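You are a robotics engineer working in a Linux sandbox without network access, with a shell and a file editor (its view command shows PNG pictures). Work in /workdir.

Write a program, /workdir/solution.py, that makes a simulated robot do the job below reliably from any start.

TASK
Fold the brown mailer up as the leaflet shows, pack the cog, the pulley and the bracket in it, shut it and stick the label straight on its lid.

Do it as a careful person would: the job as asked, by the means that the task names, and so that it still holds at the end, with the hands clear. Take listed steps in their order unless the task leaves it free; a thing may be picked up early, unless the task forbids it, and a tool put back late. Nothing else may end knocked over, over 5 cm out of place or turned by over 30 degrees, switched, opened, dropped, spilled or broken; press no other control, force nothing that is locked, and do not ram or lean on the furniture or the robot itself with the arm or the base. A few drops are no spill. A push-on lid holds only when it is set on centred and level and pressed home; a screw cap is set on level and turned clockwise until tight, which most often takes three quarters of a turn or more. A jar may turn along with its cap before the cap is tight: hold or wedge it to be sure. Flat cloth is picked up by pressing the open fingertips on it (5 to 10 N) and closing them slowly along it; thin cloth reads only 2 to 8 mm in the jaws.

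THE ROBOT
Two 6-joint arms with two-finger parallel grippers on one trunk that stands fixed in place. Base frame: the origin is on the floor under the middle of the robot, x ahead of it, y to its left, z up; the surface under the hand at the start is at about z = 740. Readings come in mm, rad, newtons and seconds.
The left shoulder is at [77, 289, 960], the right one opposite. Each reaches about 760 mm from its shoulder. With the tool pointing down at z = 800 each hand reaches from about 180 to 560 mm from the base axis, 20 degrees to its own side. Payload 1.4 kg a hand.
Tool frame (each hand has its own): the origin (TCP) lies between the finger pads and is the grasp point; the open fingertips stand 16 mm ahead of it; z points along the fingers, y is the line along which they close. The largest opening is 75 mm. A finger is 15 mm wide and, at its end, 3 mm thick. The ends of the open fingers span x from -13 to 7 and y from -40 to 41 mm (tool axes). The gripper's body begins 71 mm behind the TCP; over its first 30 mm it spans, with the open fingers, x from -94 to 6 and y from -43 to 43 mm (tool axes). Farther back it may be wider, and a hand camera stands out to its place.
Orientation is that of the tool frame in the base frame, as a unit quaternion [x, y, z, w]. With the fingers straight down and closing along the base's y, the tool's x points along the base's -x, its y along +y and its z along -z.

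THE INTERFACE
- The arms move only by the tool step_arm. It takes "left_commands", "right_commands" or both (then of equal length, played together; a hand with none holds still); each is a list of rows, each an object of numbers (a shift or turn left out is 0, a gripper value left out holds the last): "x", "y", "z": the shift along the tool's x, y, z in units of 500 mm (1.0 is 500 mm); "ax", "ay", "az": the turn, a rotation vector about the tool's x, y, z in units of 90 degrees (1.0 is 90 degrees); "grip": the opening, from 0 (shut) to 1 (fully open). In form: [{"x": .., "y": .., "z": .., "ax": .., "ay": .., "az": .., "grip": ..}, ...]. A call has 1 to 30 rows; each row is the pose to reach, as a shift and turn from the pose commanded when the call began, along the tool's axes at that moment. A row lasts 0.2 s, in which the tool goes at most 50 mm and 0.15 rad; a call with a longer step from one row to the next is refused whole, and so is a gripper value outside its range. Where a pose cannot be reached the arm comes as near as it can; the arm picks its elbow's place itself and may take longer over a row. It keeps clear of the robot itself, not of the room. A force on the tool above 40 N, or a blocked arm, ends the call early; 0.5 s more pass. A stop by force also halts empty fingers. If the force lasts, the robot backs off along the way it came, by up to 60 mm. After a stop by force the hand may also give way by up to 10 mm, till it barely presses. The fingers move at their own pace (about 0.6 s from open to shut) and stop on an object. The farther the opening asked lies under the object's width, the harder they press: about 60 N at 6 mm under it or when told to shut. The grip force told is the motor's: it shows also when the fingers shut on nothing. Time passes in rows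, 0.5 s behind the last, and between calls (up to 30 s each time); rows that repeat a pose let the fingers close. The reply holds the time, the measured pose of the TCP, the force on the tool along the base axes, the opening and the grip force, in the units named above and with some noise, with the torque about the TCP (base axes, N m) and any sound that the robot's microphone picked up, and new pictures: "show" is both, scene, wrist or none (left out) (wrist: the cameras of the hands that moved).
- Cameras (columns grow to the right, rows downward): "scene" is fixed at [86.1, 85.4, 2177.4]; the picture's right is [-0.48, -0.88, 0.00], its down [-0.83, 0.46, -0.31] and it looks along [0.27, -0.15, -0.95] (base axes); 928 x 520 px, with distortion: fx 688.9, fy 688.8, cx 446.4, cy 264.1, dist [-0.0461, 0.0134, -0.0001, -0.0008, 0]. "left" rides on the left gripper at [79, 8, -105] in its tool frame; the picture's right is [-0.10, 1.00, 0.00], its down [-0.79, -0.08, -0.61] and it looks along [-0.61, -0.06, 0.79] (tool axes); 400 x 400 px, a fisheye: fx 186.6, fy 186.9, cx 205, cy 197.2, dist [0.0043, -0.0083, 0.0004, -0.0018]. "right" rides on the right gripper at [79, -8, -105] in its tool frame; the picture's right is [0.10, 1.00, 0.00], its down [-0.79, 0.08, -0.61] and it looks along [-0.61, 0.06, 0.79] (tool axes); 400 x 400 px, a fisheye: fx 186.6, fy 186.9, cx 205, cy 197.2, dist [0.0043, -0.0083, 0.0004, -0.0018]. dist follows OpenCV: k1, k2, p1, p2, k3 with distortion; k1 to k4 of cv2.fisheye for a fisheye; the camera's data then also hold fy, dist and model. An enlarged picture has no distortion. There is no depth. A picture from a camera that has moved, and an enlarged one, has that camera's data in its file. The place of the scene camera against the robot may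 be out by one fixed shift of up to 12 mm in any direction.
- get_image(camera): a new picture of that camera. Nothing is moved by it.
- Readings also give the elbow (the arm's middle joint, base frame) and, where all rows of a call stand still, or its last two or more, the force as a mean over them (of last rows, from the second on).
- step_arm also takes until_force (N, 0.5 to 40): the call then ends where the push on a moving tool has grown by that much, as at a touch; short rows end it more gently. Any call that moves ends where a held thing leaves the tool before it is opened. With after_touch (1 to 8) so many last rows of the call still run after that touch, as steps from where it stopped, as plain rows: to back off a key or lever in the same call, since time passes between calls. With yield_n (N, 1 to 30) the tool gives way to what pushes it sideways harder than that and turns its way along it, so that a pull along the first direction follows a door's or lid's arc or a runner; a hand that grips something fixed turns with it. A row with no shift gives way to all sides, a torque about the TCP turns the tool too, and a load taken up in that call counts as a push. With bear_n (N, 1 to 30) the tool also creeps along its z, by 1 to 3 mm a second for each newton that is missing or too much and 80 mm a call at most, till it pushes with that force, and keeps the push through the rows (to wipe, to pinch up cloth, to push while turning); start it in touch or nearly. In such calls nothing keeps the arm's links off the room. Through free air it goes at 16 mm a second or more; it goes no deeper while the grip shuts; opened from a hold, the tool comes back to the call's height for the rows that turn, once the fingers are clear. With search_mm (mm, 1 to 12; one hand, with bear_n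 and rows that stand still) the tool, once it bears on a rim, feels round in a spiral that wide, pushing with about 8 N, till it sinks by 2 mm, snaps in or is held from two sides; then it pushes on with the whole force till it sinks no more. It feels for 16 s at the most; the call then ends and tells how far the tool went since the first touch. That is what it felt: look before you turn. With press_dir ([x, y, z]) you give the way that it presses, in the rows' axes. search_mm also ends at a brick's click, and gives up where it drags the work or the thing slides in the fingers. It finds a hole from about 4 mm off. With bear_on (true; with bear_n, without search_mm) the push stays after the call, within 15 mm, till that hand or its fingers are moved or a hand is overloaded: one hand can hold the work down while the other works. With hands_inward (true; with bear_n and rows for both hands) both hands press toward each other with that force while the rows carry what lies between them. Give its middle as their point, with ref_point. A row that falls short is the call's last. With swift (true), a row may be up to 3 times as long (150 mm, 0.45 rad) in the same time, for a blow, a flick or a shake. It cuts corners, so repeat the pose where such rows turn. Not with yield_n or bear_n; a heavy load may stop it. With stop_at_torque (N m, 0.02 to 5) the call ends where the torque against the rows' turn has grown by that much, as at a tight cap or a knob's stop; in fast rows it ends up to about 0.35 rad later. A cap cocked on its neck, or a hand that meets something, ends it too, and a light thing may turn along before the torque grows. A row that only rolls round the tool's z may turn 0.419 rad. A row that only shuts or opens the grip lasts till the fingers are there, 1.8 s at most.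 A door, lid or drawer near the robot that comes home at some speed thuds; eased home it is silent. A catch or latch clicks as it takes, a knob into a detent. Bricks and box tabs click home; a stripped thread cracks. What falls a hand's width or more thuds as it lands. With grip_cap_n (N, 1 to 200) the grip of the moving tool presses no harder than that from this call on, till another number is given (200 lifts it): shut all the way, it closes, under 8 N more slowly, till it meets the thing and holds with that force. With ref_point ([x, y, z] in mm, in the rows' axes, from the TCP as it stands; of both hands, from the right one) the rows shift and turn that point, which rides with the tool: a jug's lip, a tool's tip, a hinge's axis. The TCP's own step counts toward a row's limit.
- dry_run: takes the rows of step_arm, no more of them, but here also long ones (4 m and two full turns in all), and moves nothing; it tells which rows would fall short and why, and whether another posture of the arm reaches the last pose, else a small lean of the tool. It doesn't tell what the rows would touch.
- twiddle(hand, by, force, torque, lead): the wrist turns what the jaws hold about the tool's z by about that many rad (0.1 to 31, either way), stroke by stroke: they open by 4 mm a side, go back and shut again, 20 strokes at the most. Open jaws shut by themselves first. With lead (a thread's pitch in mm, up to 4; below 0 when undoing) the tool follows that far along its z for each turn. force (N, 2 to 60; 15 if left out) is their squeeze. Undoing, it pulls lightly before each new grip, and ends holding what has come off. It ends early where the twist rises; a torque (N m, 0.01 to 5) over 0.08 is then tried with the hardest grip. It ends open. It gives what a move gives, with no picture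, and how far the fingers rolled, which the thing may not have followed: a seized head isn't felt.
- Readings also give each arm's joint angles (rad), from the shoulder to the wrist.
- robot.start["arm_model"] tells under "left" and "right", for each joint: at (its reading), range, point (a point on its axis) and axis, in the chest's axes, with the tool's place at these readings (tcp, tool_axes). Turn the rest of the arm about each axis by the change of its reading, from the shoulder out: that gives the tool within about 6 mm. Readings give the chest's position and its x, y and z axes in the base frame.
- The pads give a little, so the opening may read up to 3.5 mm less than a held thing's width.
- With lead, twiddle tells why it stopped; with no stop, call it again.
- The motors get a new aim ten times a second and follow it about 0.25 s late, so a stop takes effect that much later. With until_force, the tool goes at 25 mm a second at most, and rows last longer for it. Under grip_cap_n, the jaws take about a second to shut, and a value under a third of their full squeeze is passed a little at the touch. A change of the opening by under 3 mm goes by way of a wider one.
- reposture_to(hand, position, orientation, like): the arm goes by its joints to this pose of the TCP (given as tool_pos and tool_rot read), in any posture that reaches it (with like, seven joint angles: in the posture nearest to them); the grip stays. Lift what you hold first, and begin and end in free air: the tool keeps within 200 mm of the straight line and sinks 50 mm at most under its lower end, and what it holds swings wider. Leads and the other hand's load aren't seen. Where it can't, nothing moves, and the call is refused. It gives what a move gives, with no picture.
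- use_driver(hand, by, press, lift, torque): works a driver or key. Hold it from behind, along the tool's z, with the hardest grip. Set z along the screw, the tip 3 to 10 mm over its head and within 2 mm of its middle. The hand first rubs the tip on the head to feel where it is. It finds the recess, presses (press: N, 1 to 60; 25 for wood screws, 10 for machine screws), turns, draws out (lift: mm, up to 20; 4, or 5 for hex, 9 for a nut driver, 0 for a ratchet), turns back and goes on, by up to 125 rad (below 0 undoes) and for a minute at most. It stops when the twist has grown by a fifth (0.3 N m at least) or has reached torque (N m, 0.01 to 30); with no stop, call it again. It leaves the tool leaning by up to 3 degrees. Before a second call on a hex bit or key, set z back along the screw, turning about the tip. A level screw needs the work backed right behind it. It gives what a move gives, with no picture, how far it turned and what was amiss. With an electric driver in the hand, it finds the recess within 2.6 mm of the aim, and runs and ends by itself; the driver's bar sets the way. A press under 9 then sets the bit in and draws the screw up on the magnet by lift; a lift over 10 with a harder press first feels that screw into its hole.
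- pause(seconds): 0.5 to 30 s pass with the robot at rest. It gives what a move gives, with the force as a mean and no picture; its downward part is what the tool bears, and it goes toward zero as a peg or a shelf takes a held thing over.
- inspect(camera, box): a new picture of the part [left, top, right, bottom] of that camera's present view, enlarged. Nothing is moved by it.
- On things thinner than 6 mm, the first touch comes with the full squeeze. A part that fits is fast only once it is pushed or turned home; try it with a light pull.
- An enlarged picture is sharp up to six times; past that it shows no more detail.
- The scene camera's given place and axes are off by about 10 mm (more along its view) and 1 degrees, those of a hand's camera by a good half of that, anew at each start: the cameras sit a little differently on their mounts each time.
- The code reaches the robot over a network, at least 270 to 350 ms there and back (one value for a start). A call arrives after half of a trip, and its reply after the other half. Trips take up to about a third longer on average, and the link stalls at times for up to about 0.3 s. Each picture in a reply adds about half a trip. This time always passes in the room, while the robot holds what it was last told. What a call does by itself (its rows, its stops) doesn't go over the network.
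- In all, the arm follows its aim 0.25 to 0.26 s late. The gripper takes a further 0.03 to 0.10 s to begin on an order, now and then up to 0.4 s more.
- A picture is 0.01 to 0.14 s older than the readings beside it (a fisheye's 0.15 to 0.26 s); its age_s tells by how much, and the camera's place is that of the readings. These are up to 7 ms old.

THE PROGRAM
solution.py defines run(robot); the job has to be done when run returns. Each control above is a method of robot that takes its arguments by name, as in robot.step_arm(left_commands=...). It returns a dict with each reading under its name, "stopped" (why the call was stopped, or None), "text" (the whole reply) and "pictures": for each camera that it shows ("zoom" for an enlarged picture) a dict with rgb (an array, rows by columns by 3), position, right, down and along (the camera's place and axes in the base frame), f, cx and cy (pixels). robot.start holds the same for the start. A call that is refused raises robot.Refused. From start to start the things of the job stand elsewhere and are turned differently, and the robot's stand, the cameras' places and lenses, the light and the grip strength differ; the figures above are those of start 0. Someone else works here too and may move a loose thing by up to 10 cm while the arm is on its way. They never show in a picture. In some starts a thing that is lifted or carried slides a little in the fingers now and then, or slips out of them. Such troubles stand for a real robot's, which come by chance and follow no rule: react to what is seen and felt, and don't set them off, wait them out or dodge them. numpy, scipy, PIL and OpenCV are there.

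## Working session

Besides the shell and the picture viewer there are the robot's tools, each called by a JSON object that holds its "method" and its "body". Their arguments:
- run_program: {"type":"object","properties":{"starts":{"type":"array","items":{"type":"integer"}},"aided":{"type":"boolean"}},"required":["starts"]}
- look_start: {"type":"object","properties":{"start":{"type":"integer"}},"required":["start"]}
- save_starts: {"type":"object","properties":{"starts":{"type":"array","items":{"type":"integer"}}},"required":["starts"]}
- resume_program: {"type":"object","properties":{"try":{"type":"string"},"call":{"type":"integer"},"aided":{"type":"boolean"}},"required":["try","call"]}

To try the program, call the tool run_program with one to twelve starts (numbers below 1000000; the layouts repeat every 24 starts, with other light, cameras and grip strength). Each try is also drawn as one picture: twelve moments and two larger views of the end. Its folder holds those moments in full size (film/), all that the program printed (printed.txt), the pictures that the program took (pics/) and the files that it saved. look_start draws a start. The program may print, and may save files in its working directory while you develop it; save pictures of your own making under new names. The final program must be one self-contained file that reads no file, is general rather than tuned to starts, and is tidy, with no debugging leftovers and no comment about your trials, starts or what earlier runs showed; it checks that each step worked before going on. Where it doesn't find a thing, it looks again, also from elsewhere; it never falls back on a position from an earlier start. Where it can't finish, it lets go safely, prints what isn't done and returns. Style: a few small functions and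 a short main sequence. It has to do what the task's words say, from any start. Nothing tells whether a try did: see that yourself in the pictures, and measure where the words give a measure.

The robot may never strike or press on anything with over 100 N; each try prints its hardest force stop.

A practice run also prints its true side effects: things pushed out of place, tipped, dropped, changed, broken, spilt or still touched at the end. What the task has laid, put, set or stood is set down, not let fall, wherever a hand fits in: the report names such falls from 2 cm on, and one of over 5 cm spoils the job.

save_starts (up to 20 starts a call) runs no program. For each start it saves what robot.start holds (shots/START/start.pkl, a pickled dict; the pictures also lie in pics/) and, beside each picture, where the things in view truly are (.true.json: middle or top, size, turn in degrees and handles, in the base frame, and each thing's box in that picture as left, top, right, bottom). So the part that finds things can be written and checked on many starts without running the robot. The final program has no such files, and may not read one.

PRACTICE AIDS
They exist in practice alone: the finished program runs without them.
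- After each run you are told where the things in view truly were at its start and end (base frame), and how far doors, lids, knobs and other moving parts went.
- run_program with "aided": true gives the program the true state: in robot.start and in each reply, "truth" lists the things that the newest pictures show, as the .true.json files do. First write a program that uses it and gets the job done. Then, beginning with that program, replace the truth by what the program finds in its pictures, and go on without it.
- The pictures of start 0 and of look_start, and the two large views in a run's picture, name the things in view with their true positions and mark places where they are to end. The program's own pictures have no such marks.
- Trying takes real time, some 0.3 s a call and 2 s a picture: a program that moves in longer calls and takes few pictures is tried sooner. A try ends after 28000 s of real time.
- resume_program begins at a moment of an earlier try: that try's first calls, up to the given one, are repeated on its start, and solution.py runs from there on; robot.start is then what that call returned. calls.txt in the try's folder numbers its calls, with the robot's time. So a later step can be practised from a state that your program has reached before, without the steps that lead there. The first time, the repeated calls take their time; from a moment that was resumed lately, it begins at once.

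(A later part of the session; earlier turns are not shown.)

{"method": "run_program", "body": {"starts": [0], "aided": true}}

```text
start 0: the program ran to its end; ended at 8 s after 11 calls; force stops 0; side effects: none; picture: runs/003_start0/film.png
truly, at the start (base frame, mm): brown mailer middle [445.0, -136.0, 741.0], turned -81.0 degrees; cog middle [510.0, 370.0, 748.0], turned 41.0 degrees; brown mailer inside top [449.0, -136.0, 743.0], turned -81.0 degrees; pulley middle [349.0, 250.0, 748.0], turned -14.0 degrees; bracket middle [406.0, 326.0, 748.0], turned 146.0 degrees; label middle [429.0, -450.0, 815.0], turned -106.0 degrees; brown mailer left inner wall middle [413.0, 62.0, 741.0], turned to -0.0 degrees (shut 90.0, open 0.0); brown mailer front wall middle [361.0, -150.0, 741.0], turned to 0.0 degrees (shut 90.0, open 0.0); brown mailer left wall top middle [419.0, 26.0, 741.0], turned to -0.0 degrees (shut 90.0, open 0.0); brown mailer left front ear middle [344.0, -39.0, 741.0], turned to -0.0 degrees (shut 90.0, open 0.0); brown mailer left outer wall middle [425.0, -11.0, 741.0], turned to -0.0 degrees (shut 90.0, open 0.0); brown mailer right front ear middle [381.0, -261.0, 741.0], turned to -0.0 degrees (shut 90.0, open 0.0); brown mailer right outer wall middle [466.0, -262.0, 741.0], turned to -0.0 degrees (shut 90.0, open 0.0); brown mailer left back ear middle [510.0, -12.0, 741.0], turned to 0.0 degrees (shut 90.0, open 0.0); brown mailer back wall middle [530.0, -122.0, 741.0], turned to -0.0 degrees (shut 90.0, open 0.0); brown mailer right wall top middle [472.0, -299.0, 741.0], turned to -0.0 degrees (shut 90.0, open 0.0)
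truly, at the end (base frame, mm): brown mailer middle [445.0, -136.0, 741.0], turned -81.0 degrees; cog middle [510.0, 370.0, 748.0], turned 41.0 degrees; brown mailer inside top [449.0, -136.0, 743.0], turned -81.0 degrees; pulley middle [349.0, 250.0, 748.0], turned -14.0 degrees; bracket middle [406.0, 326.0, 748.0], turned 146.0 degrees; label middle [429.0, -450.0, 815.0], turned -106.0 degrees; label feeder middle [470.0, -462.0, 777.0], turned -106.0 degrees
truly, parts that move: brown mailer left inner wall turns from 90 (shut) to 0 (open) degrees: -0 at the start, -0 to -0 on the way, -0 at the end; brown mailer front wall turns from 90 (shut) to 0 (open) degrees: 0 at the start, 0 to 0 on the way, 0 at the end; brown mailer left wall top turns from 90 (shut) to 0 (open) degrees: -0 at the start, -0 to -0 on the way, -0 at the end; brown mailer left front ear turns from 90 (shut) to 0 (open) degrees: -0 at the start, -0 to -0 on the way, -0 at the end; brown mailer left outer wall turns from 90 (shut) to 0 (open) degrees: -0 at the start, -0 to -0 on the way, -0 at the end; brown mailer right front ear turns from 90 (shut) to 0 (open) degrees: -0 at the start, -0 to -0 on the way, -0 at the end; brown mailer right outer wall turns from 90 (shut) to 0 (open) degrees: -0 at the start, -0 to -0 on the way, -0 at the end; brown mailer left back ear turns from 90 (shut) to 0 (open) degrees: 0 at the start, 0 to 0 on the way, 0 at the end
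top_z': [740.0, 756.0]}
{'name': 'bracket', 'centre': [406.0, 326.0, 748.0], 'size': [44.0, 32.0, 16.0], 'yaw': 146.0, 'tilt': 0, 'foot_top_z': [740.0, 756.0]}
{'name': 'label', 'centre': [429.0, -450.0, 815.0], 'size': [60.0, 80.0, 0.0], 'yaw': -106.0, 'tilt': 0, 'foot_top_z': [815.0, 816.0]}
{'name': 'label feeder', 'centre': [470.0, -462.0, 777.0], 'size': [120.0, 118.0, 75.0], 'yaw': -106.0, 'tilt': 0, 'foot_top_z': [740.0, 815.0]}
{'position': array([  86.1,   85.4, 2177.4]), 'right': array([-0.4817, -0.8763,  0.    ]), 'down': array([-0.834 ,  0.4585, -0.3069]), 'along': array([ 0.269 , -0.1478, -0.9517]), 'f': 1411.2, 'cx': 777.3, 'cy': 526.8, 'age_s': 0.108, 'rgb': (518, 928, 3)}
{'position': array([  86.1,   85.4, 2177.4]), 'right': array([-0.4817, -0.8763,  0.    ]), 'down': array([-0.834 ,  0.4585, -0.3069]), 'along': array([ 0.269 , -0.1478, -0.9517]), 'f': 2719.0, 'cx': 1283.6, 'cy': 653.3, 'age_s': 0.121, 'rgb': (518, 928, 3)}
{'position': array([  86.1,   85.4, 2177.4]), 'right': array([-0.4817, -0.8763,  0.    ]), 'down': array([-0.834 ,  0.4585, -0.3069]), 'along': array([ 0.269 , -0.1478, -0.9517]), 'f': 2708.4, 'cx': 904.6, 'cy': 967.5, 'age_s': 0.104, 'rgb': (518, 928, 3)}
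{'position': array([  86.1,   85.4, 2177.4]), 'right': array([-0.4817, -0.8763,  0.    ]), 'down': array([-0.834 ,  0.4585, -0.3069]), 'along': array([ 0.269 , -0.1478, -0.9517]), 'f': 2956.9, 'cx': 1159.3, 'cy': 578.8, 'age_s': 0.097, 'rgb': (518, 928, 3)}
{'position': array([  86.1,   85.4, 2177.4]), 'right': array([-0.4817, -0.8763,  0.    ]), 'down': array([-0.834 ,  0.4585, -0.3069]), 'along': array([ 0.269 , -0.1478, -0.9517]), 'f': 2950.6, 'cx': 835.3, 'cy': 835.8, 'age_s': 0.09, 'rgb': (518, 928, 3)}
{'position': array([  86.1,   85.4, 2177.4]), 'right': array([-0.4817, -0.8763,  0.    ]), 'down': array([-0.834 ,  0.4585, -0.3069]), 'along': array([ 0.269 , -0.1478, -0.9517]), 'f': 1423.3, 'cx': 445.9, 'cy': 257.3, 'age_s': 0.073, 'rgb': (518, 928, 3)}
{'position': array([  86.1,   85.4, 2177.4]), 'right': array([-0.4817, -0.8763,  0.    ]), 'down': array([-0.834 ,  0.4585, -0.3069]), 'along': array([ 0.269 , -0.1478, -0.9517]), 'f': 3227.8, 'cx': -141.2, 'cy': 584.3, 'age_s': 0.086, 'rgb': (518, 928, 3)}
{'position': array([  86.1,   85.4, 2177.4]), 'right': array([-0.4817, -0.8763,  0.    ]), 'down': array([-0.834 ,  0.4585, -0.3069]), 'along': array([ 0.269 , -0.1478, -0.9517]), 'f': 2351.4, 'cx': 1087.3, 'cy': -191.3, 'age_s': 0.079, 'rgb': (518, 928, 3)}
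```

```bash
cd /workdir; ls -R runs/003_start0; head -c 6000 runs/003_start0/printed.txt; cat runs/003_start0/calls.txt
```

```text
runs/003_start0:
calls.txt
film
film.png
pics
printed.txt
solution.py

runs/003_start0/film:
00_0s.png
01_0s.png
02_0s.png
03_4s.png
04_4s.png
05_4s.png
06_4s.png
07_4s.png
08_4s.png
09_8s.png
10_8s.png
11_8s.png

runs/003_start0/pics:
000_left.json
000_left.png
000_right.json
000_right.png
000_scene.json
000_scene.png
003_scene.json
003_scene.png
004_zoom.json
004_zoom.png
005_zoom.json
005_zoom.png
006_zoom.json
006_zoom.png
007_zoom.json
007_zoom.png
008_zoom.json
008_zoom.png
009_zoom.json
009_zoom.png
010_zoom.json
010_zoom.png
011_zoom.json
011_zoom.png
['Refused', 'start']
time: 1.7
left_tool_pos: [250.4, 503.0, 1000.2]
left_tool_rot: [0.0, 1.0, 0.005, -0.002]
left_ft_force: [0.1, 0.2, 0.1]
left_ft_torque: [0.0, 0.01, 0.02]
left_opening: 75.0
left_gripper_force: 0.0
left_joint angles: [-0.709, 0.141, 0.0, 1.593, 1.401, 1.581, -0.709]
left_elbow: [104.1, 337.1, 1220.9]
right_tool_pos: [304.1, -138.5, 1014.3]
right_tool_rot: [0.001, 1.0, 0.002, 0.0]
right_ft_force: [0.1, 0.1, 0.6]
right_ft_torque: [-0.03, -0.01, -0.01]
right_opening: 75.0
right_gripper_force: 0.1
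right_joint angles: [0.51, 0.232, 0.0, 1.428, 1.48, 1.567, 0.51]
right_elbow: [131.1, -261.0, 1217.0]
chest position: [0.0, -0.0, 960.0]
chest axes: [[1.0, 0.0001, 0.0], [-0.0001, 1.0, 0.0], [0.0, 0.0, 1.0]]
taken
dict_keys(['stopped', 'text', 'taken', 'truth', 'pictures'])
{'name': 'brown mailer', 'centre': [445.0, -136.0, 741.0], 'size': [186.0, 103.0, 3.0], 'yaw': -81.0, 'tilt': 0, 'foot_top_z': [740.0, 743.0]}
{'name': 'cog', 'centre': [510.0, 370.0, 748.0], 'size': [43.0, 43.0, 16.0], 'yaw': 41.0, 'tilt': 0, 'foot_top_z': [740.0, 756.0]}
{'name': 'brown mailer inside', 'top': [449.0, -136.0, 743.0], 'size': [142.0, 76.0], 'yaw': -81.0}
{'name': 'pulley', 'centre': [349.0, 250.0, 748.0], 'size': [38.0, 36.0, 16.0], 'yaw': -14.0, 'tilt': 0, 'foot_top_z': [740.0, 756.0]}
{'name': 'bracket', 'centre': [406.0, 326.0, 748.0], 'size': [44.0, 32.0, 16.0], 'yaw': 146.0, 'tilt': 0, 'foot_top_z': [740.0, 756.0]}
{'name': 'label', 'centre': [429.0, -450.0, 815.0], 'size': [60.0, 80.0, 0.0], 'yaw': -106.0, 'tilt': 0, 'foot_top_z': [815.0, 816.0]}
{'name': 'label feeder', 'centre': [470.0, -462.0, 777.0], 'size': [120.0, 118.0, 75.0], 'yaw': -106.0, 'tilt': 0, 'foot_top_z': [740.0, 815.0]}
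{'position': array([  86.1,   85.4, 2177.4]), 'right': array([-0.4817, -0.8763,  0.    ]), 'down': array([-0.834 ,  0.4585, -0.3069]), 'along': array([ 0.269 , -0.1478, -0.9517]), 'f': 1411.2, 'cx': 777.3, 'cy': 526.8, 'age_s': 0.108, 'rgb': (518, 928, 3)}
{'position': array([  86.1,   85.4, 2177.4]), 'right': array([-0.4817, -0.8763,  0.    ]), 'down': array([-0.834 ,  0.4585, -0.3069]), 'along': array([ 0.269 , -0.1478, -0.9517]), 'f': 2719.0, 'cx': 1283.6, 'cy': 653.3, 'age_s': 0.121, 'rgb': (518, 928, 3)}
{'position': array([  86.1,   85.4, 2177.4]), 'right': array([-0.4817, -0.8763,  0.    ]), 'down': array([-0.834 ,  0.4585, -0.3069]), 'along': array([ 0.269 , -0.1478, -0.9517]), 'f': 2708.4, 'cx': 904.6, 'cy': 967.5, 'age_s': 0.104, 'rgb': (518, 928, 3)}
{'position': array([  86.1,   85.4, 2177.4]), 'right': array([-0.4817, -0.8763,  0.    ]), 'down': array([-0.834 ,  0.4585, -0.3069]), 'along': array([ 0.269 , -0.1478, -0.9517]), 'f': 2956.9, 'cx': 1159.3, 'cy': 578.8, 'age_s': 0.097, 'rgb': (518, 928, 3)}
{'position': array([  86.1,   85.4, 2177.4]), 'right': array([-0.4817, -0.8763,  0.    ]), 'down': array([-0.834 ,  0.4585, -0.3069]), 'along': array([ 0.269 , -0.1478, -0.9517]), 'f': 2950.6, 'cx': 835.3, 'cy': 835.8, 'age_s': 0.09, 'rgb': (518, 928, 3)}
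{'position': array([  86.1,   85.4, 2177.4]), 'right': array([-0.4817, -0.8763,  0.    ]), 'down': array([-0.834 ,  0.4585, -0.3069]), 'along': array([ 0.269 , -0.1478, -0.9517]), 'f': 1423.3, 'cx': 445.9, 'cy': 257.3, 'age_s': 0.073, 'rgb': (518, 928, 3)}
{'position': array([  86.1,   85.4, 2177.4]), 'right': array([-0.4817, -0.8763,  0.    ]), 'down': array([-0.834 ,  0.4585, -0.3069]), 'along': array([ 0.269 , -0.1478, -0.9517]), 'f': 3227.8, 'cx': -141.2, 'cy': 584.3, 'age_s': 0.086, 'rgb': (518, 928, 3)}
{'position': array([  86.1,   85.4, 2177.4]), 'right': array([-0.4817, -0.8763,  0.    ]), 'down': array([-0.834 ,  0.4585, -0.3069]), 'along': array([ 0.269 , -0.1478, -0.9517]), 'f': 2351.4, 'cx': 1087.3, 'cy': -191.3, 'age_s': 0.079, 'rgb': (518, 928, 3)}
1 1.7 s reposture_to
2 3.7 s reposture_to
3 4.0 s get_image
4 4.5 s inspect
5 5.0 s inspect
6 5.5 s inspect
7 5.9 s inspect
8 6.4 s inspect
9 6.8 s inspect
10 7.3 s inspect
11 7.8 s inspect
```

View /workdir/runs/003_start0/film.png

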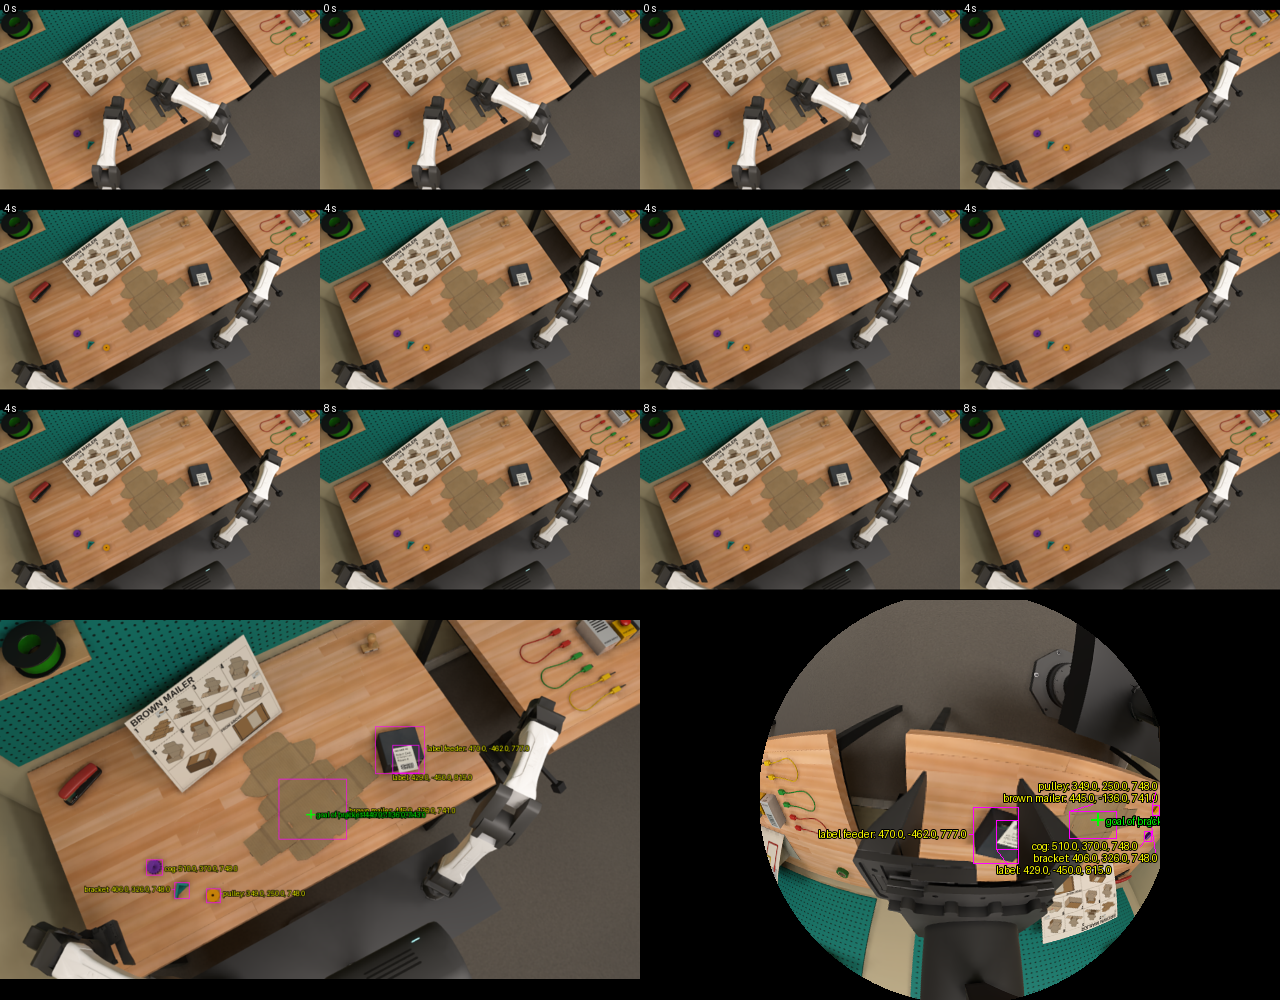

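```bash
cd /workdir; cat > t2.py <<'E'
import cv2,json,numpy as np
P='runs/003_start0/pics/'
# stitch zooms into a rectified leaflet
sc=json.load(open(P+'003_scene.json'))
K=np.array([[sc['f'],0,sc['cx']],[0,sc['fy'],sc['cy']],[0,0,1]])
c=np.float32([[180,148],[355,21],[410,133],[250,247]])
n=cv2.undistortPoints(c.reshape(-1,1,2),K,np.array(sc['dist'])).reshape(-1,2)
W,H=1800,1280
Hm=cv2.getPerspectiveTransform(np.float32([[0,0],[W,0],[W,H],[0,H]]),np.float32(n))
acc=np.zeros((H,W,3));w=np.zeros((H,W,1))+1e-6
for i in range(5,9):
    j=json.load(open(P+f'{i:03d}_zoom.json'));im=cv2.imread(P+f'{i:03d}_zoom.png')
    Kz=np.array([[j['f'],0,j['cx']],[0,j['f'],j['cy']],[0,0,1]])
    a=cv2.warpPerspective(im,Kz@Hm,(W,H),flags=cv2.WARP_INVERSE_MAP|cv2.INTER_CUBIC)
    m=cv2.warpPerspective(np.ones(im.shape[:2]),Kz@Hm,(W,H),flags=cv2.WARP_INVERSE_MAP)[...,None]>0.99
    acc+=a*m;w+=m
cv2.imwrite('v/leaflet.png',acc/w)
E
python3 t2.py
```

```text
[ WARN:0@0.288] global loadsave.cpp:1063 imwrite_ Unsupported depth image for selected encoder is fallbacked to CV_8U.
```

View /workdir/v/leaflet.png

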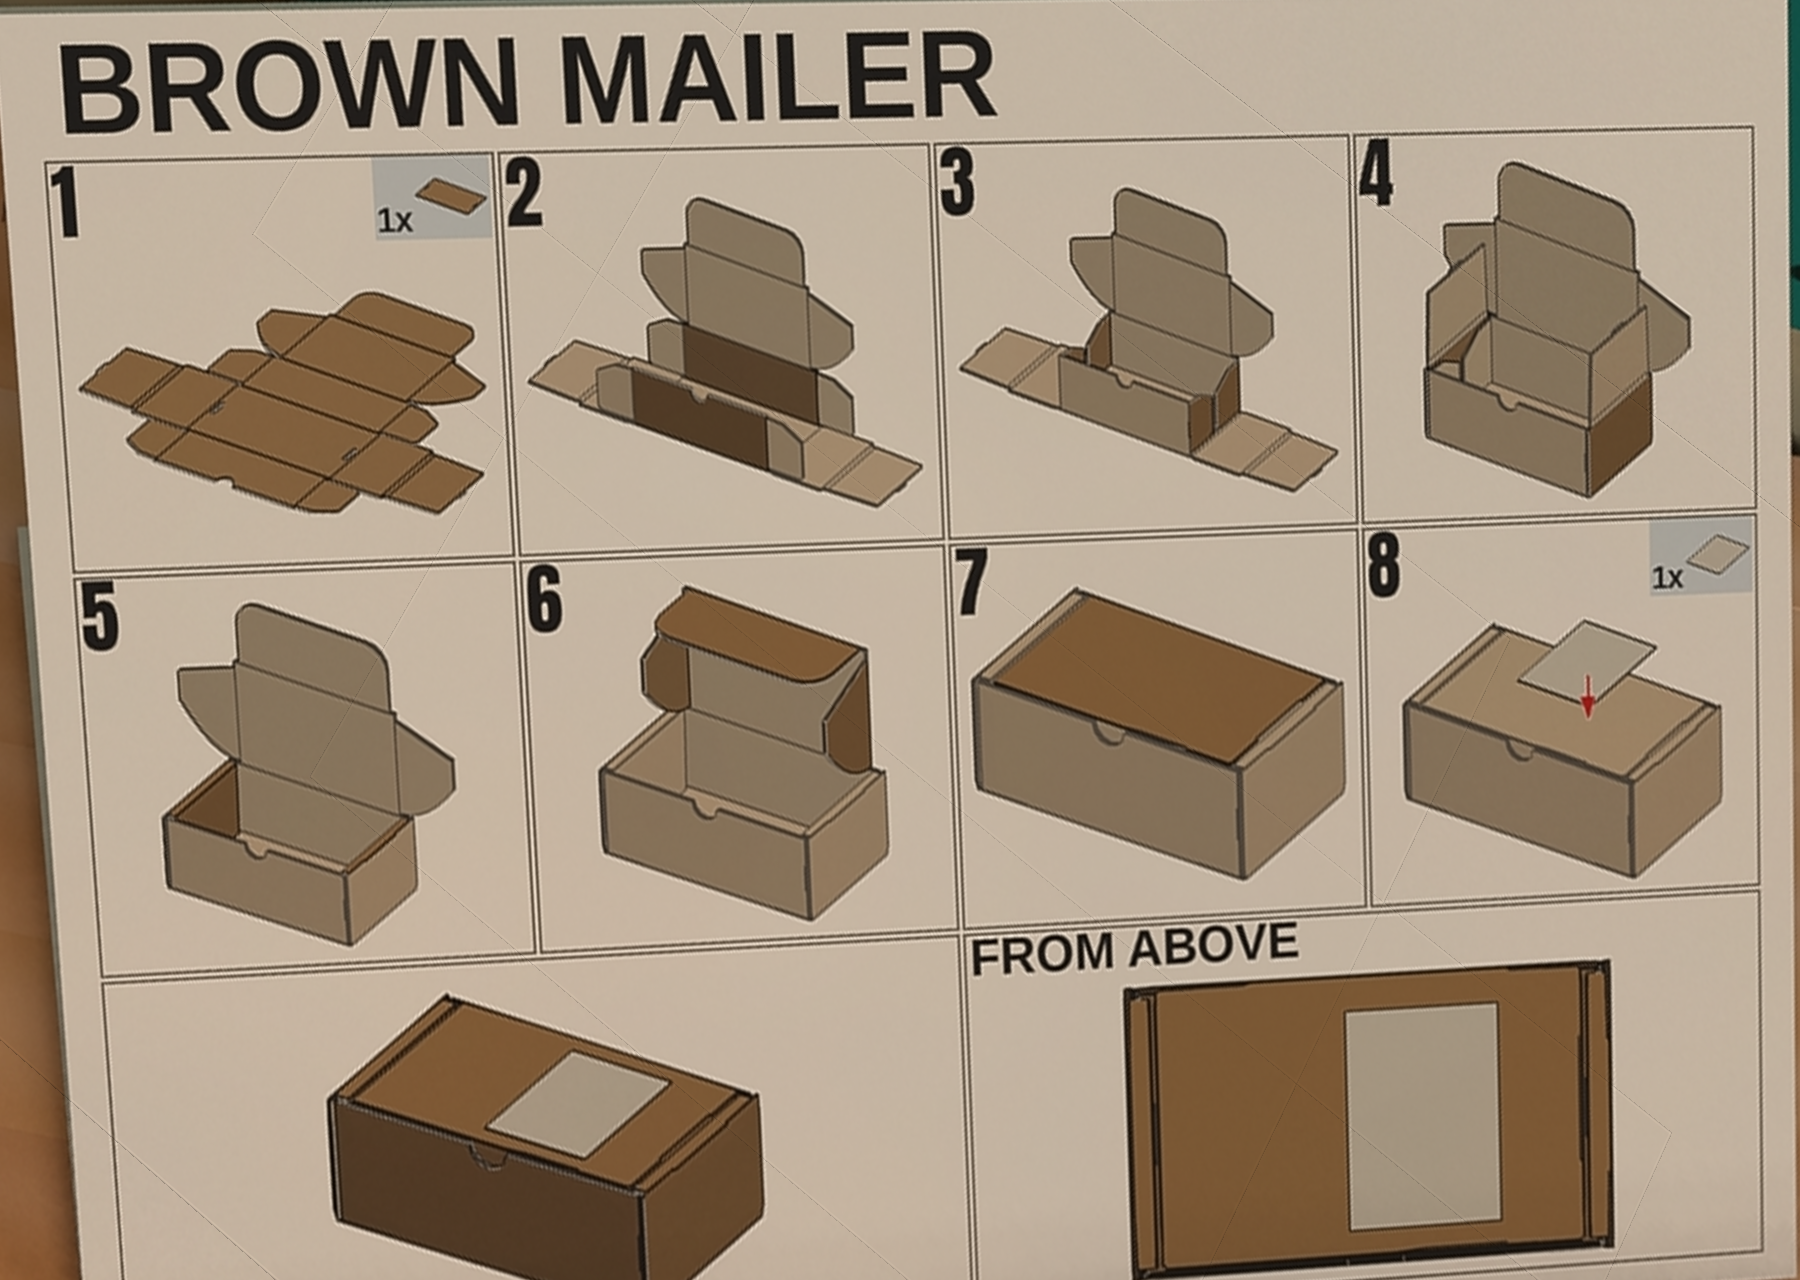

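View /workdir/runs/003_start0/pics/009_zoom.png

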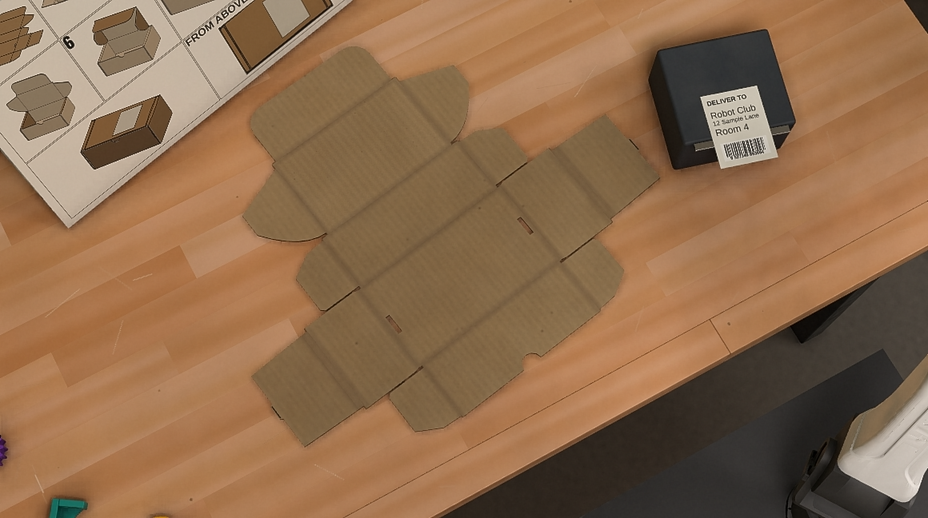

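View /workdir/runs/003_start0/pics/010_zoom.png

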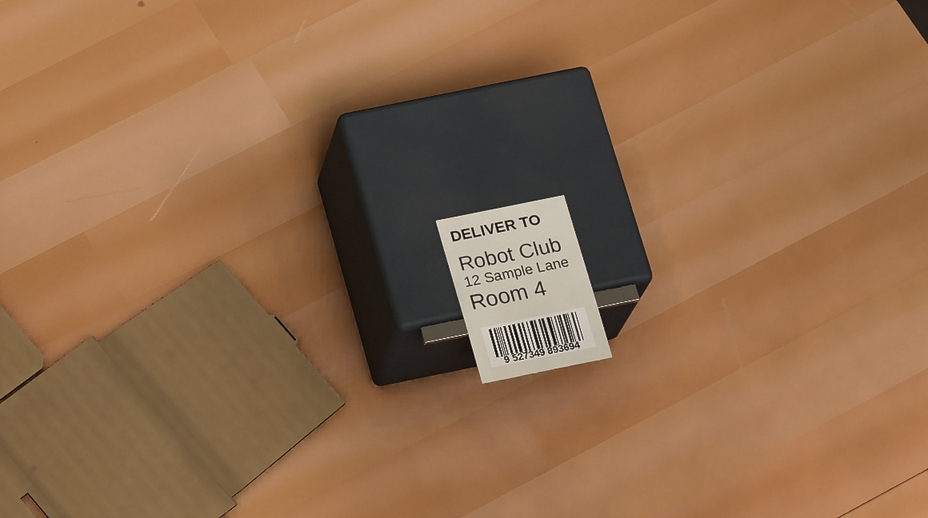

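View /workdir/runs/003_start0/pics/011_zoom.png

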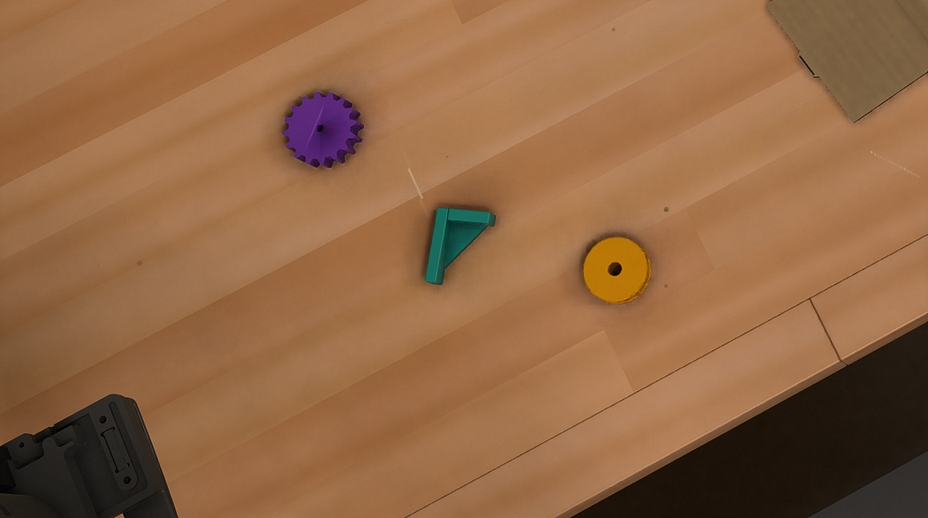

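```bash
cd /workdir; cat > solution.py <<'E'
import numpy as np, cv2, pickle, os, time
from scipy.spatial.transform import Rotation as Rot
def proj(c,P):
    d=np.array(P,float)-c['position']; z=d@c['along']; x=d@c['right']/z; y=d@c['down']/z
    k=c['dist']; r=x*x+y*y; s=1+k[0]*r+k[1]*r*r
    return np.array([c['cx']+c['f']*x*s,c['cy']+c['fy']*y*s])
def run(robot):
    out=[]
    print(os.getcwd())
    sc=robot.start['pictures']['scene']
    r=robot.reposture_to(hand='left',position=[250,500,1000],orientation=[0,1,0,0])
    r=robot.reposture_to(hand='right',position=[200,-600,1000],orientation=[0,1,0,0])
    def zoom(tag,P,w):
        u,v=proj(sc,P); h=w*518/928
        r=robot.inspect(camera='scene',box=[int(u-w/2),int(v-h/2),int(u+w/2),int(v+h/2)])
        out.append((tag,r))
    for x in (370,470,570,670):
        for y in (-90,58,210):
            zoom('blank',[x,y,743],130)
    zoom('all',[520,58,743],400)
    def pose(z,x):
        z=np.array(z,float);x=np.array(x,float)
        return [float(v) for v in Rot.from_matrix(np.c_[x,np.cross(z,x),z]).as_quat()]
    for p,z,x in (([480,-150,1200],[1,0,0],[0,0,-1]),([480,-150,1200],[1,0,0],[0,1,0]),([480,-150,1200],[1,0,0],[0,-1,0]),([480,-150,1200],[1,0,0],[0,0,1])):
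        try:
            r=robot.reposture_to(hand='right',position=p,orientation=pose(z,x))
        except robot.Refused as e:
            print(e); continue
        out.append(('pose',r))
        zoom('hand',np.array(p)-[120,0,0],700)
        zoom('tips',np.array(p)-[35,0,0],260)
        r=robot.step_arm(right_commands=[{'grip':0}]*3,show='wrist')
        out.append(('pose',r))
        zoom('tips',np.array(p)-[35,0,0],260)
        r=robot.step_arm(right_commands=[{'grip':1}]*3)
    pickle.dump(out,open('out.pkl','wb'))
E
```

```text
(no output)
```

{"method": "run_program", "body": {"starts": [16], "aided": true}}

```text
start 16: the program crashed; ended at 12 s after 17 calls; force stops 0; side effects: none; picture: runs/004_start16/film.png
truly, at the start (base frame, mm): brown mailer middle [458.0, 58.0, 741.0], turned -92.0 degrees; cog middle [418.0, 403.0, 748.0], turned 28.0 degrees; brown mailer inside top [462.0, 58.0, 743.0], turned -92.0 degrees; pulley middle [625.0, 269.0, 748.0], turned -12.0 degrees; bracket middle [310.0, 348.0, 748.0], turned 162.0 degrees; label middle [567.0, -311.0, 815.0], turned -91.0 degrees; brown mailer right front ear middle [371.0, -51.0, 741.0], turned to -0.0 degrees (shut 90.0, open 0.0); brown mailer front wall middle [373.0, 61.0, 741.0], turned to 0.0 degrees (shut 90.0, open 0.0); brown mailer right outer wall middle [454.0, -69.0, 741.0], turned to -0.0 degrees (shut 90.0, open 0.0); brown mailer right wall top middle [453.0, -106.0, 741.0], turned to -0.0 degrees (shut 90.0, open 0.0); brown mailer right inner wall middle [452.0, -143.0, 741.0], turned to -0.0 degrees (shut 90.0, open 0.0); brown mailer left front ear middle [378.0, 174.0, 741.0], turned to -0.0 degrees (shut 90.0, open 0.0); brown mailer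 left inner wall middle [465.0, 259.0, 741.0], turned to -0.0 degrees (shut 90.0, open 0.0); brown mailer left wall top middle [464.0, 223.0, 741.0], turned to -0.0 degrees (shut 90.0, open 0.0); brown mailer left outer wall middle [463.0, 186.0, 741.0], turned to -0.0 degrees (shut 90.0, open 0.0); brown mailer right back ear middle [539.0, -57.0, 741.0], turned to 0.0 degrees (shut 90.0, open 0.0)
truly, at the end (base frame, mm): brown mailer middle [458.0, 58.0, 741.0], turned -92.0 degrees; cog middle [418.0, 403.0, 748.0], turned 28.0 degrees; brown mailer inside top [462.0, 58.0, 743.0], turned -92.0 degrees; pulley middle [625.0, 269.0, 748.0], turned -12.0 degrees; bracket middle [310.0, 348.0, 748.0], turned 162.0 degrees; label middle [567.0, -311.0, 815.0], turned -91.0 degrees; brown mailer left inner wall middle [465.0, 259.0, 741.0], turned to -0.0 degrees (shut 90.0, open 0.0); brown mailer left wall top middle [464.0, 223.0, 741.0], turned to -0.0 degrees (shut 90.0, open 0.0); brown mailer left front ear middle [378.0, 174.0, 741.0], turned to -0.0 degrees (shut 90.0, open 0.0); brown mailer right inner wall middle [452.0, -143.0, 741.0], turned to -0.0 degrees (shut 90.0, open 0.0); brown mailer right wall top middle [453.0, -106.0, 741.0], turned to -0.0 degrees (shut 90.0, open 0.0)
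truly, parts that move: brown mailer right front ear turns from 90 (shut) to 0 (open) degrees: -0 at the start, -0 to -0 on the way, -0 at the end; brown mailer front wall turns from 90 (shut) to 0 (open) degrees: 0 at the start, 0 to 0 on the way, 0 at the end; brown mailer right outer wall turns from 90 (shut) to 0 (open) degrees: -0 at the start, -0 to -0 on the way, -0 at the end; brown mailer right wall top turns from 90 (shut) to 0 (open) degrees: -0 at the start, -0 to -0 on the way, -0 at the end; brown mailer right inner wall turns from 90 (shut) to 0 (open) degrees: -0 at the start, -0 to -0 on the way, -0 at the end; brown mailer left front ear turns from 90 (shut) to 0 (open) degrees: -0 at the start, -0 to -0 on the way, -0 at the end; brown mailer left inner wall turns from 90 (shut) to 0 (open) degrees: -0 at the start, -0 to -0 on the way, -0 at the end; brown mailer left wall top turns from 90 (shut) to 0 (open) degrees: -0 at the start, -0 to -0 on the way, -0 at the end
/workdir/runs/004_start16
Traceback (most recent call last):
  File "solution.py", line 30, in run
    zoom('hand',np.array(p)-[120,0,0],700)
    ~~~~^^^^^^^^^^^^^^^^^^^^^^^^^^^^^^^^^^
  File "solution.py", line 15, in zoom
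    r=robot.inspect(camera='scene',box=[int(u-w/2),int(v-h/2),int(u+w/2),int(v+h/2)])
Refused: 554 is not a number from 0 to 520
```

```bash
cd /workdir; python3 - <<'E'
s=open('solution.py').read()
s=s.replace("h=w*518/928\n","h=w*518/928\n        u=np.clip(u,w/2,928-w/2); v=np.clip(v,h/2,520-h/2)\n")
s=s.replace("for x in (370,470,570,670):","for x in ():")
s+='''
    # wait for further snippets
    import glob, traceback, select
    t0=time.time()
    while time.time()-t0<660 and not os.path.exists('/workdir/quit'):
        select.select([],[],[],1.0)
'''
open('solution.py','w').write(s)
E
```

```text
(no output)
```

{"method": "run_program", "body": {"starts": [16], "aided": true}}

```text
start 16: the program ran to its end; ended at 26 s after 22 calls; force stops 0; side effects: none; picture: runs/005_start16/film.png
truly, at the start (base frame, mm): brown mailer middle [458.0, 58.0, 741.0], turned -92.0 degrees; cog middle [418.0, 403.0, 748.0], turned 28.0 degrees; brown mailer inside top [462.0, 58.0, 743.0], turned -92.0 degrees; pulley middle [625.0, 269.0, 748.0], turned -12.0 degrees; bracket middle [310.0, 348.0, 748.0], turned 162.0 degrees; label middle [567.0, -311.0, 815.0], turned -91.0 degrees; brown mailer right front ear middle [371.0, -51.0, 741.0], turned to -0.0 degrees (shut 90.0, open 0.0); brown mailer front wall middle [373.0, 61.0, 741.0], turned to 0.0 degrees (shut 90.0, open 0.0); brown mailer right outer wall middle [454.0, -69.0, 741.0], turned to -0.0 degrees (shut 90.0, open 0.0); brown mailer right wall top middle [453.0, -106.0, 741.0], turned to -0.0 degrees (shut 90.0, open 0.0); brown mailer right inner wall middle [452.0, -143.0, 741.0], turned to -0.0 degrees (shut 90.0, open 0.0); brown mailer left front ear middle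 [378.0, 174.0, 741.0], turned to -0.0 degrees (shut 90.0, open 0.0); brown mailer left inner wall middle [465.0, 259.0, 741.0], turned to -0.0 degrees (shut 90.0, open 0.0); brown mailer left wall top middle [464.0, 223.0, 741.0], turned to -0.0 degrees (shut 90.0, open 0.0); brown mailer left outer wall middle [463.0, 186.0, 741.0], turned to -0.0 degrees (shut 90.0, open 0.0); brown mailer right back ear middle [539.0, -57.0, 741.0], turned to 0.0 degrees (shut 90.0, open 0.0)
truly, at the end (base frame, mm): brown mailer middle [458.0, 58.0, 741.0], turned -92.0 degrees; cog middle [418.0, 403.0, 748.0], turned 28.0 degrees; brown mailer inside top [462.0, 58.0, 743.0], turned -92.0 degrees; pulley middle [625.0, 269.0, 748.0], turned -12.0 degrees; bracket middle [310.0, 348.0, 748.0], turned 162.0 degrees; label middle [567.0, -311.0, 815.0], turned -91.0 degrees; brown mailer left inner wall middle [465.0, 259.0, 741.0], turned to -0.0 degrees (shut 90.0, open 0.0); brown mailer left wall top middle [464.0, 223.0, 741.0], turned to -0.0 degrees (shut 90.0, open 0.0); brown mailer left front ear middle [378.0, 174.0, 741.0], turned to -0.0 degrees (shut 90.0, open 0.0); brown mailer right inner wall middle [452.0, -143.0, 741.0], turned to -0.0 degrees (shut 90.0, open 0.0)
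truly, parts that move: brown mailer right front ear turns from 90 (shut) to 0 (open) degrees: -0 at the start, -0 to -0 on the way, -0 at the end; brown mailer front wall turns from 90 (shut) to 0 (open) degrees: 0 at the start, 0 to 0 on the way, 0 at the end; brown mailer right outer wall turns from 90 (shut) to 0 (open) degrees: -0 at the start, -0 to -0 on the way, -0 at the end; brown mailer right wall top turns from 90 (shut) to 0 (open) degrees: -0 at the start, -0 to -0 on the way, -0 at the end; brown mailer right inner wall turns from 90 (shut) to 0 (open) degrees: -0 at the start, -0 to -0 on the way, -0 at the end; brown mailer left front ear turns from 90 (shut) to 0 (open) degrees: -0 at the start, -0 to -0 on the way, -0 at the end; brown mailer left inner wall turns from 90 (shut) to 0 (open) degrees: -0 at the start, -0 to -0 on the way, -0 at the end; brown mailer left wall top turns from 90 (shut) to 0 (open) degrees: -0 at the start, -0 to -0 on the way, -0 at the end
/workdir/runs/005_start16
it found no way there; nothing moved
```

```bash
cd /workdir; cat > tile.py <<'E'
import sys,cv2,numpy as np,glob
def tile(files,out,cols=2,w=928):
    ims=[]
    for f in files:
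        im=cv2.imread(f) if isinstance(f,str) else f
        im=cv2.resize(im,(w,int(im.shape[0]*w/im.shape[1])),interpolation=cv2.INTER_AREA)
        if isinstance(f,str): cv2.putText(im,f.split('/')[-1],(4,16),0,0.55,(0,255,255),1,cv2.LINE_AA)
        ims.append(im)
    rows=[]
    for i in range(0,len(ims),cols):
        r=ims[i:i+cols]; h=max(m.shape[0] for m in r)
        r=[np.pad(m,((0,h-m.shape[0]),(0,0),(0,0))) for m in r]
        while len(r)<cols: r.append(np.zeros((h,w,3),np.uint8))
        rows.append(np.hstack(r))
    cv2.imwrite(out,np.vstack(rows))
if __name__=='__main__':
    tile(sys.argv[4:],sys.argv[1],int(sys.argv[2]),int(sys.argv[3]))
E
ls runs/005_start16/pics/*.png; python3 tile.py v/a.jpg 3 660 runs/005_start16/pics/0{05,06,08,11,12,14,17,18,20}*.png
```

```text
runs/005_start16/pics/000_left.png
runs/005_start16/pics/000_right.png
runs/005_start16/pics/000_scene.png
runs/005_start16/pics/003_zoom.png
runs/005_start16/pics/006_zoom.png
runs/005_start16/pics/007_zoom.png
runs/005_start16/pics/008_right.png
runs/005_start16/pics/009_zoom.png
runs/005_start16/pics/013_zoom.png
runs/005_start16/pics/014_zoom.png
runs/005_start16/pics/015_right.png
runs/005_start16/pics/016_zoom.png
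runs/005_start16/pics/020_zoom.png
runs/005_start16/pics/021_zoom.png
runs/005_start16/pics/022_right.png
runs/005_start16/pics/023_zoom.png[ WARN:0@0.024] global loadsave.cpp:275 findDecoder imread_('runs/005_start16/pics/005*.png'): can't open/read file: check file path/integrity
Traceback (most recent call last):
  File "/workdir/tile.py", line 17, in <module>
    tile(sys.argv[4:],sys.argv[1],int(sys.argv[2]),int(sys.argv[3]))
    ~~~~^^^^^^^^^^^^^^^^^^^^^^^^^^^^^^^^^^^^^^^^^^^^^^^^^^^^^^^^^^^^
  File "/workdir/tile.py", line 6, in tile
    im=cv2.resize(im,(w,int(im.shape[0]*w/im.shape[1])),interpolation=cv2.INTER_AREA)
                            ^^^^^^^^
AttributeError: 'NoneType' object has no attribute 'shape'
```

View /workdir/v/a.jpg

```text
The path /workdir/v/a.jpg does not exist. Please provide a valid path.
```

```bash
cd /workdir; python3 tile.py v/a.jpg 3 660 runs/005_start16/pics/0{06,07,09,13,14,16,20,21,23}*.png
```

```text
(no output)
```

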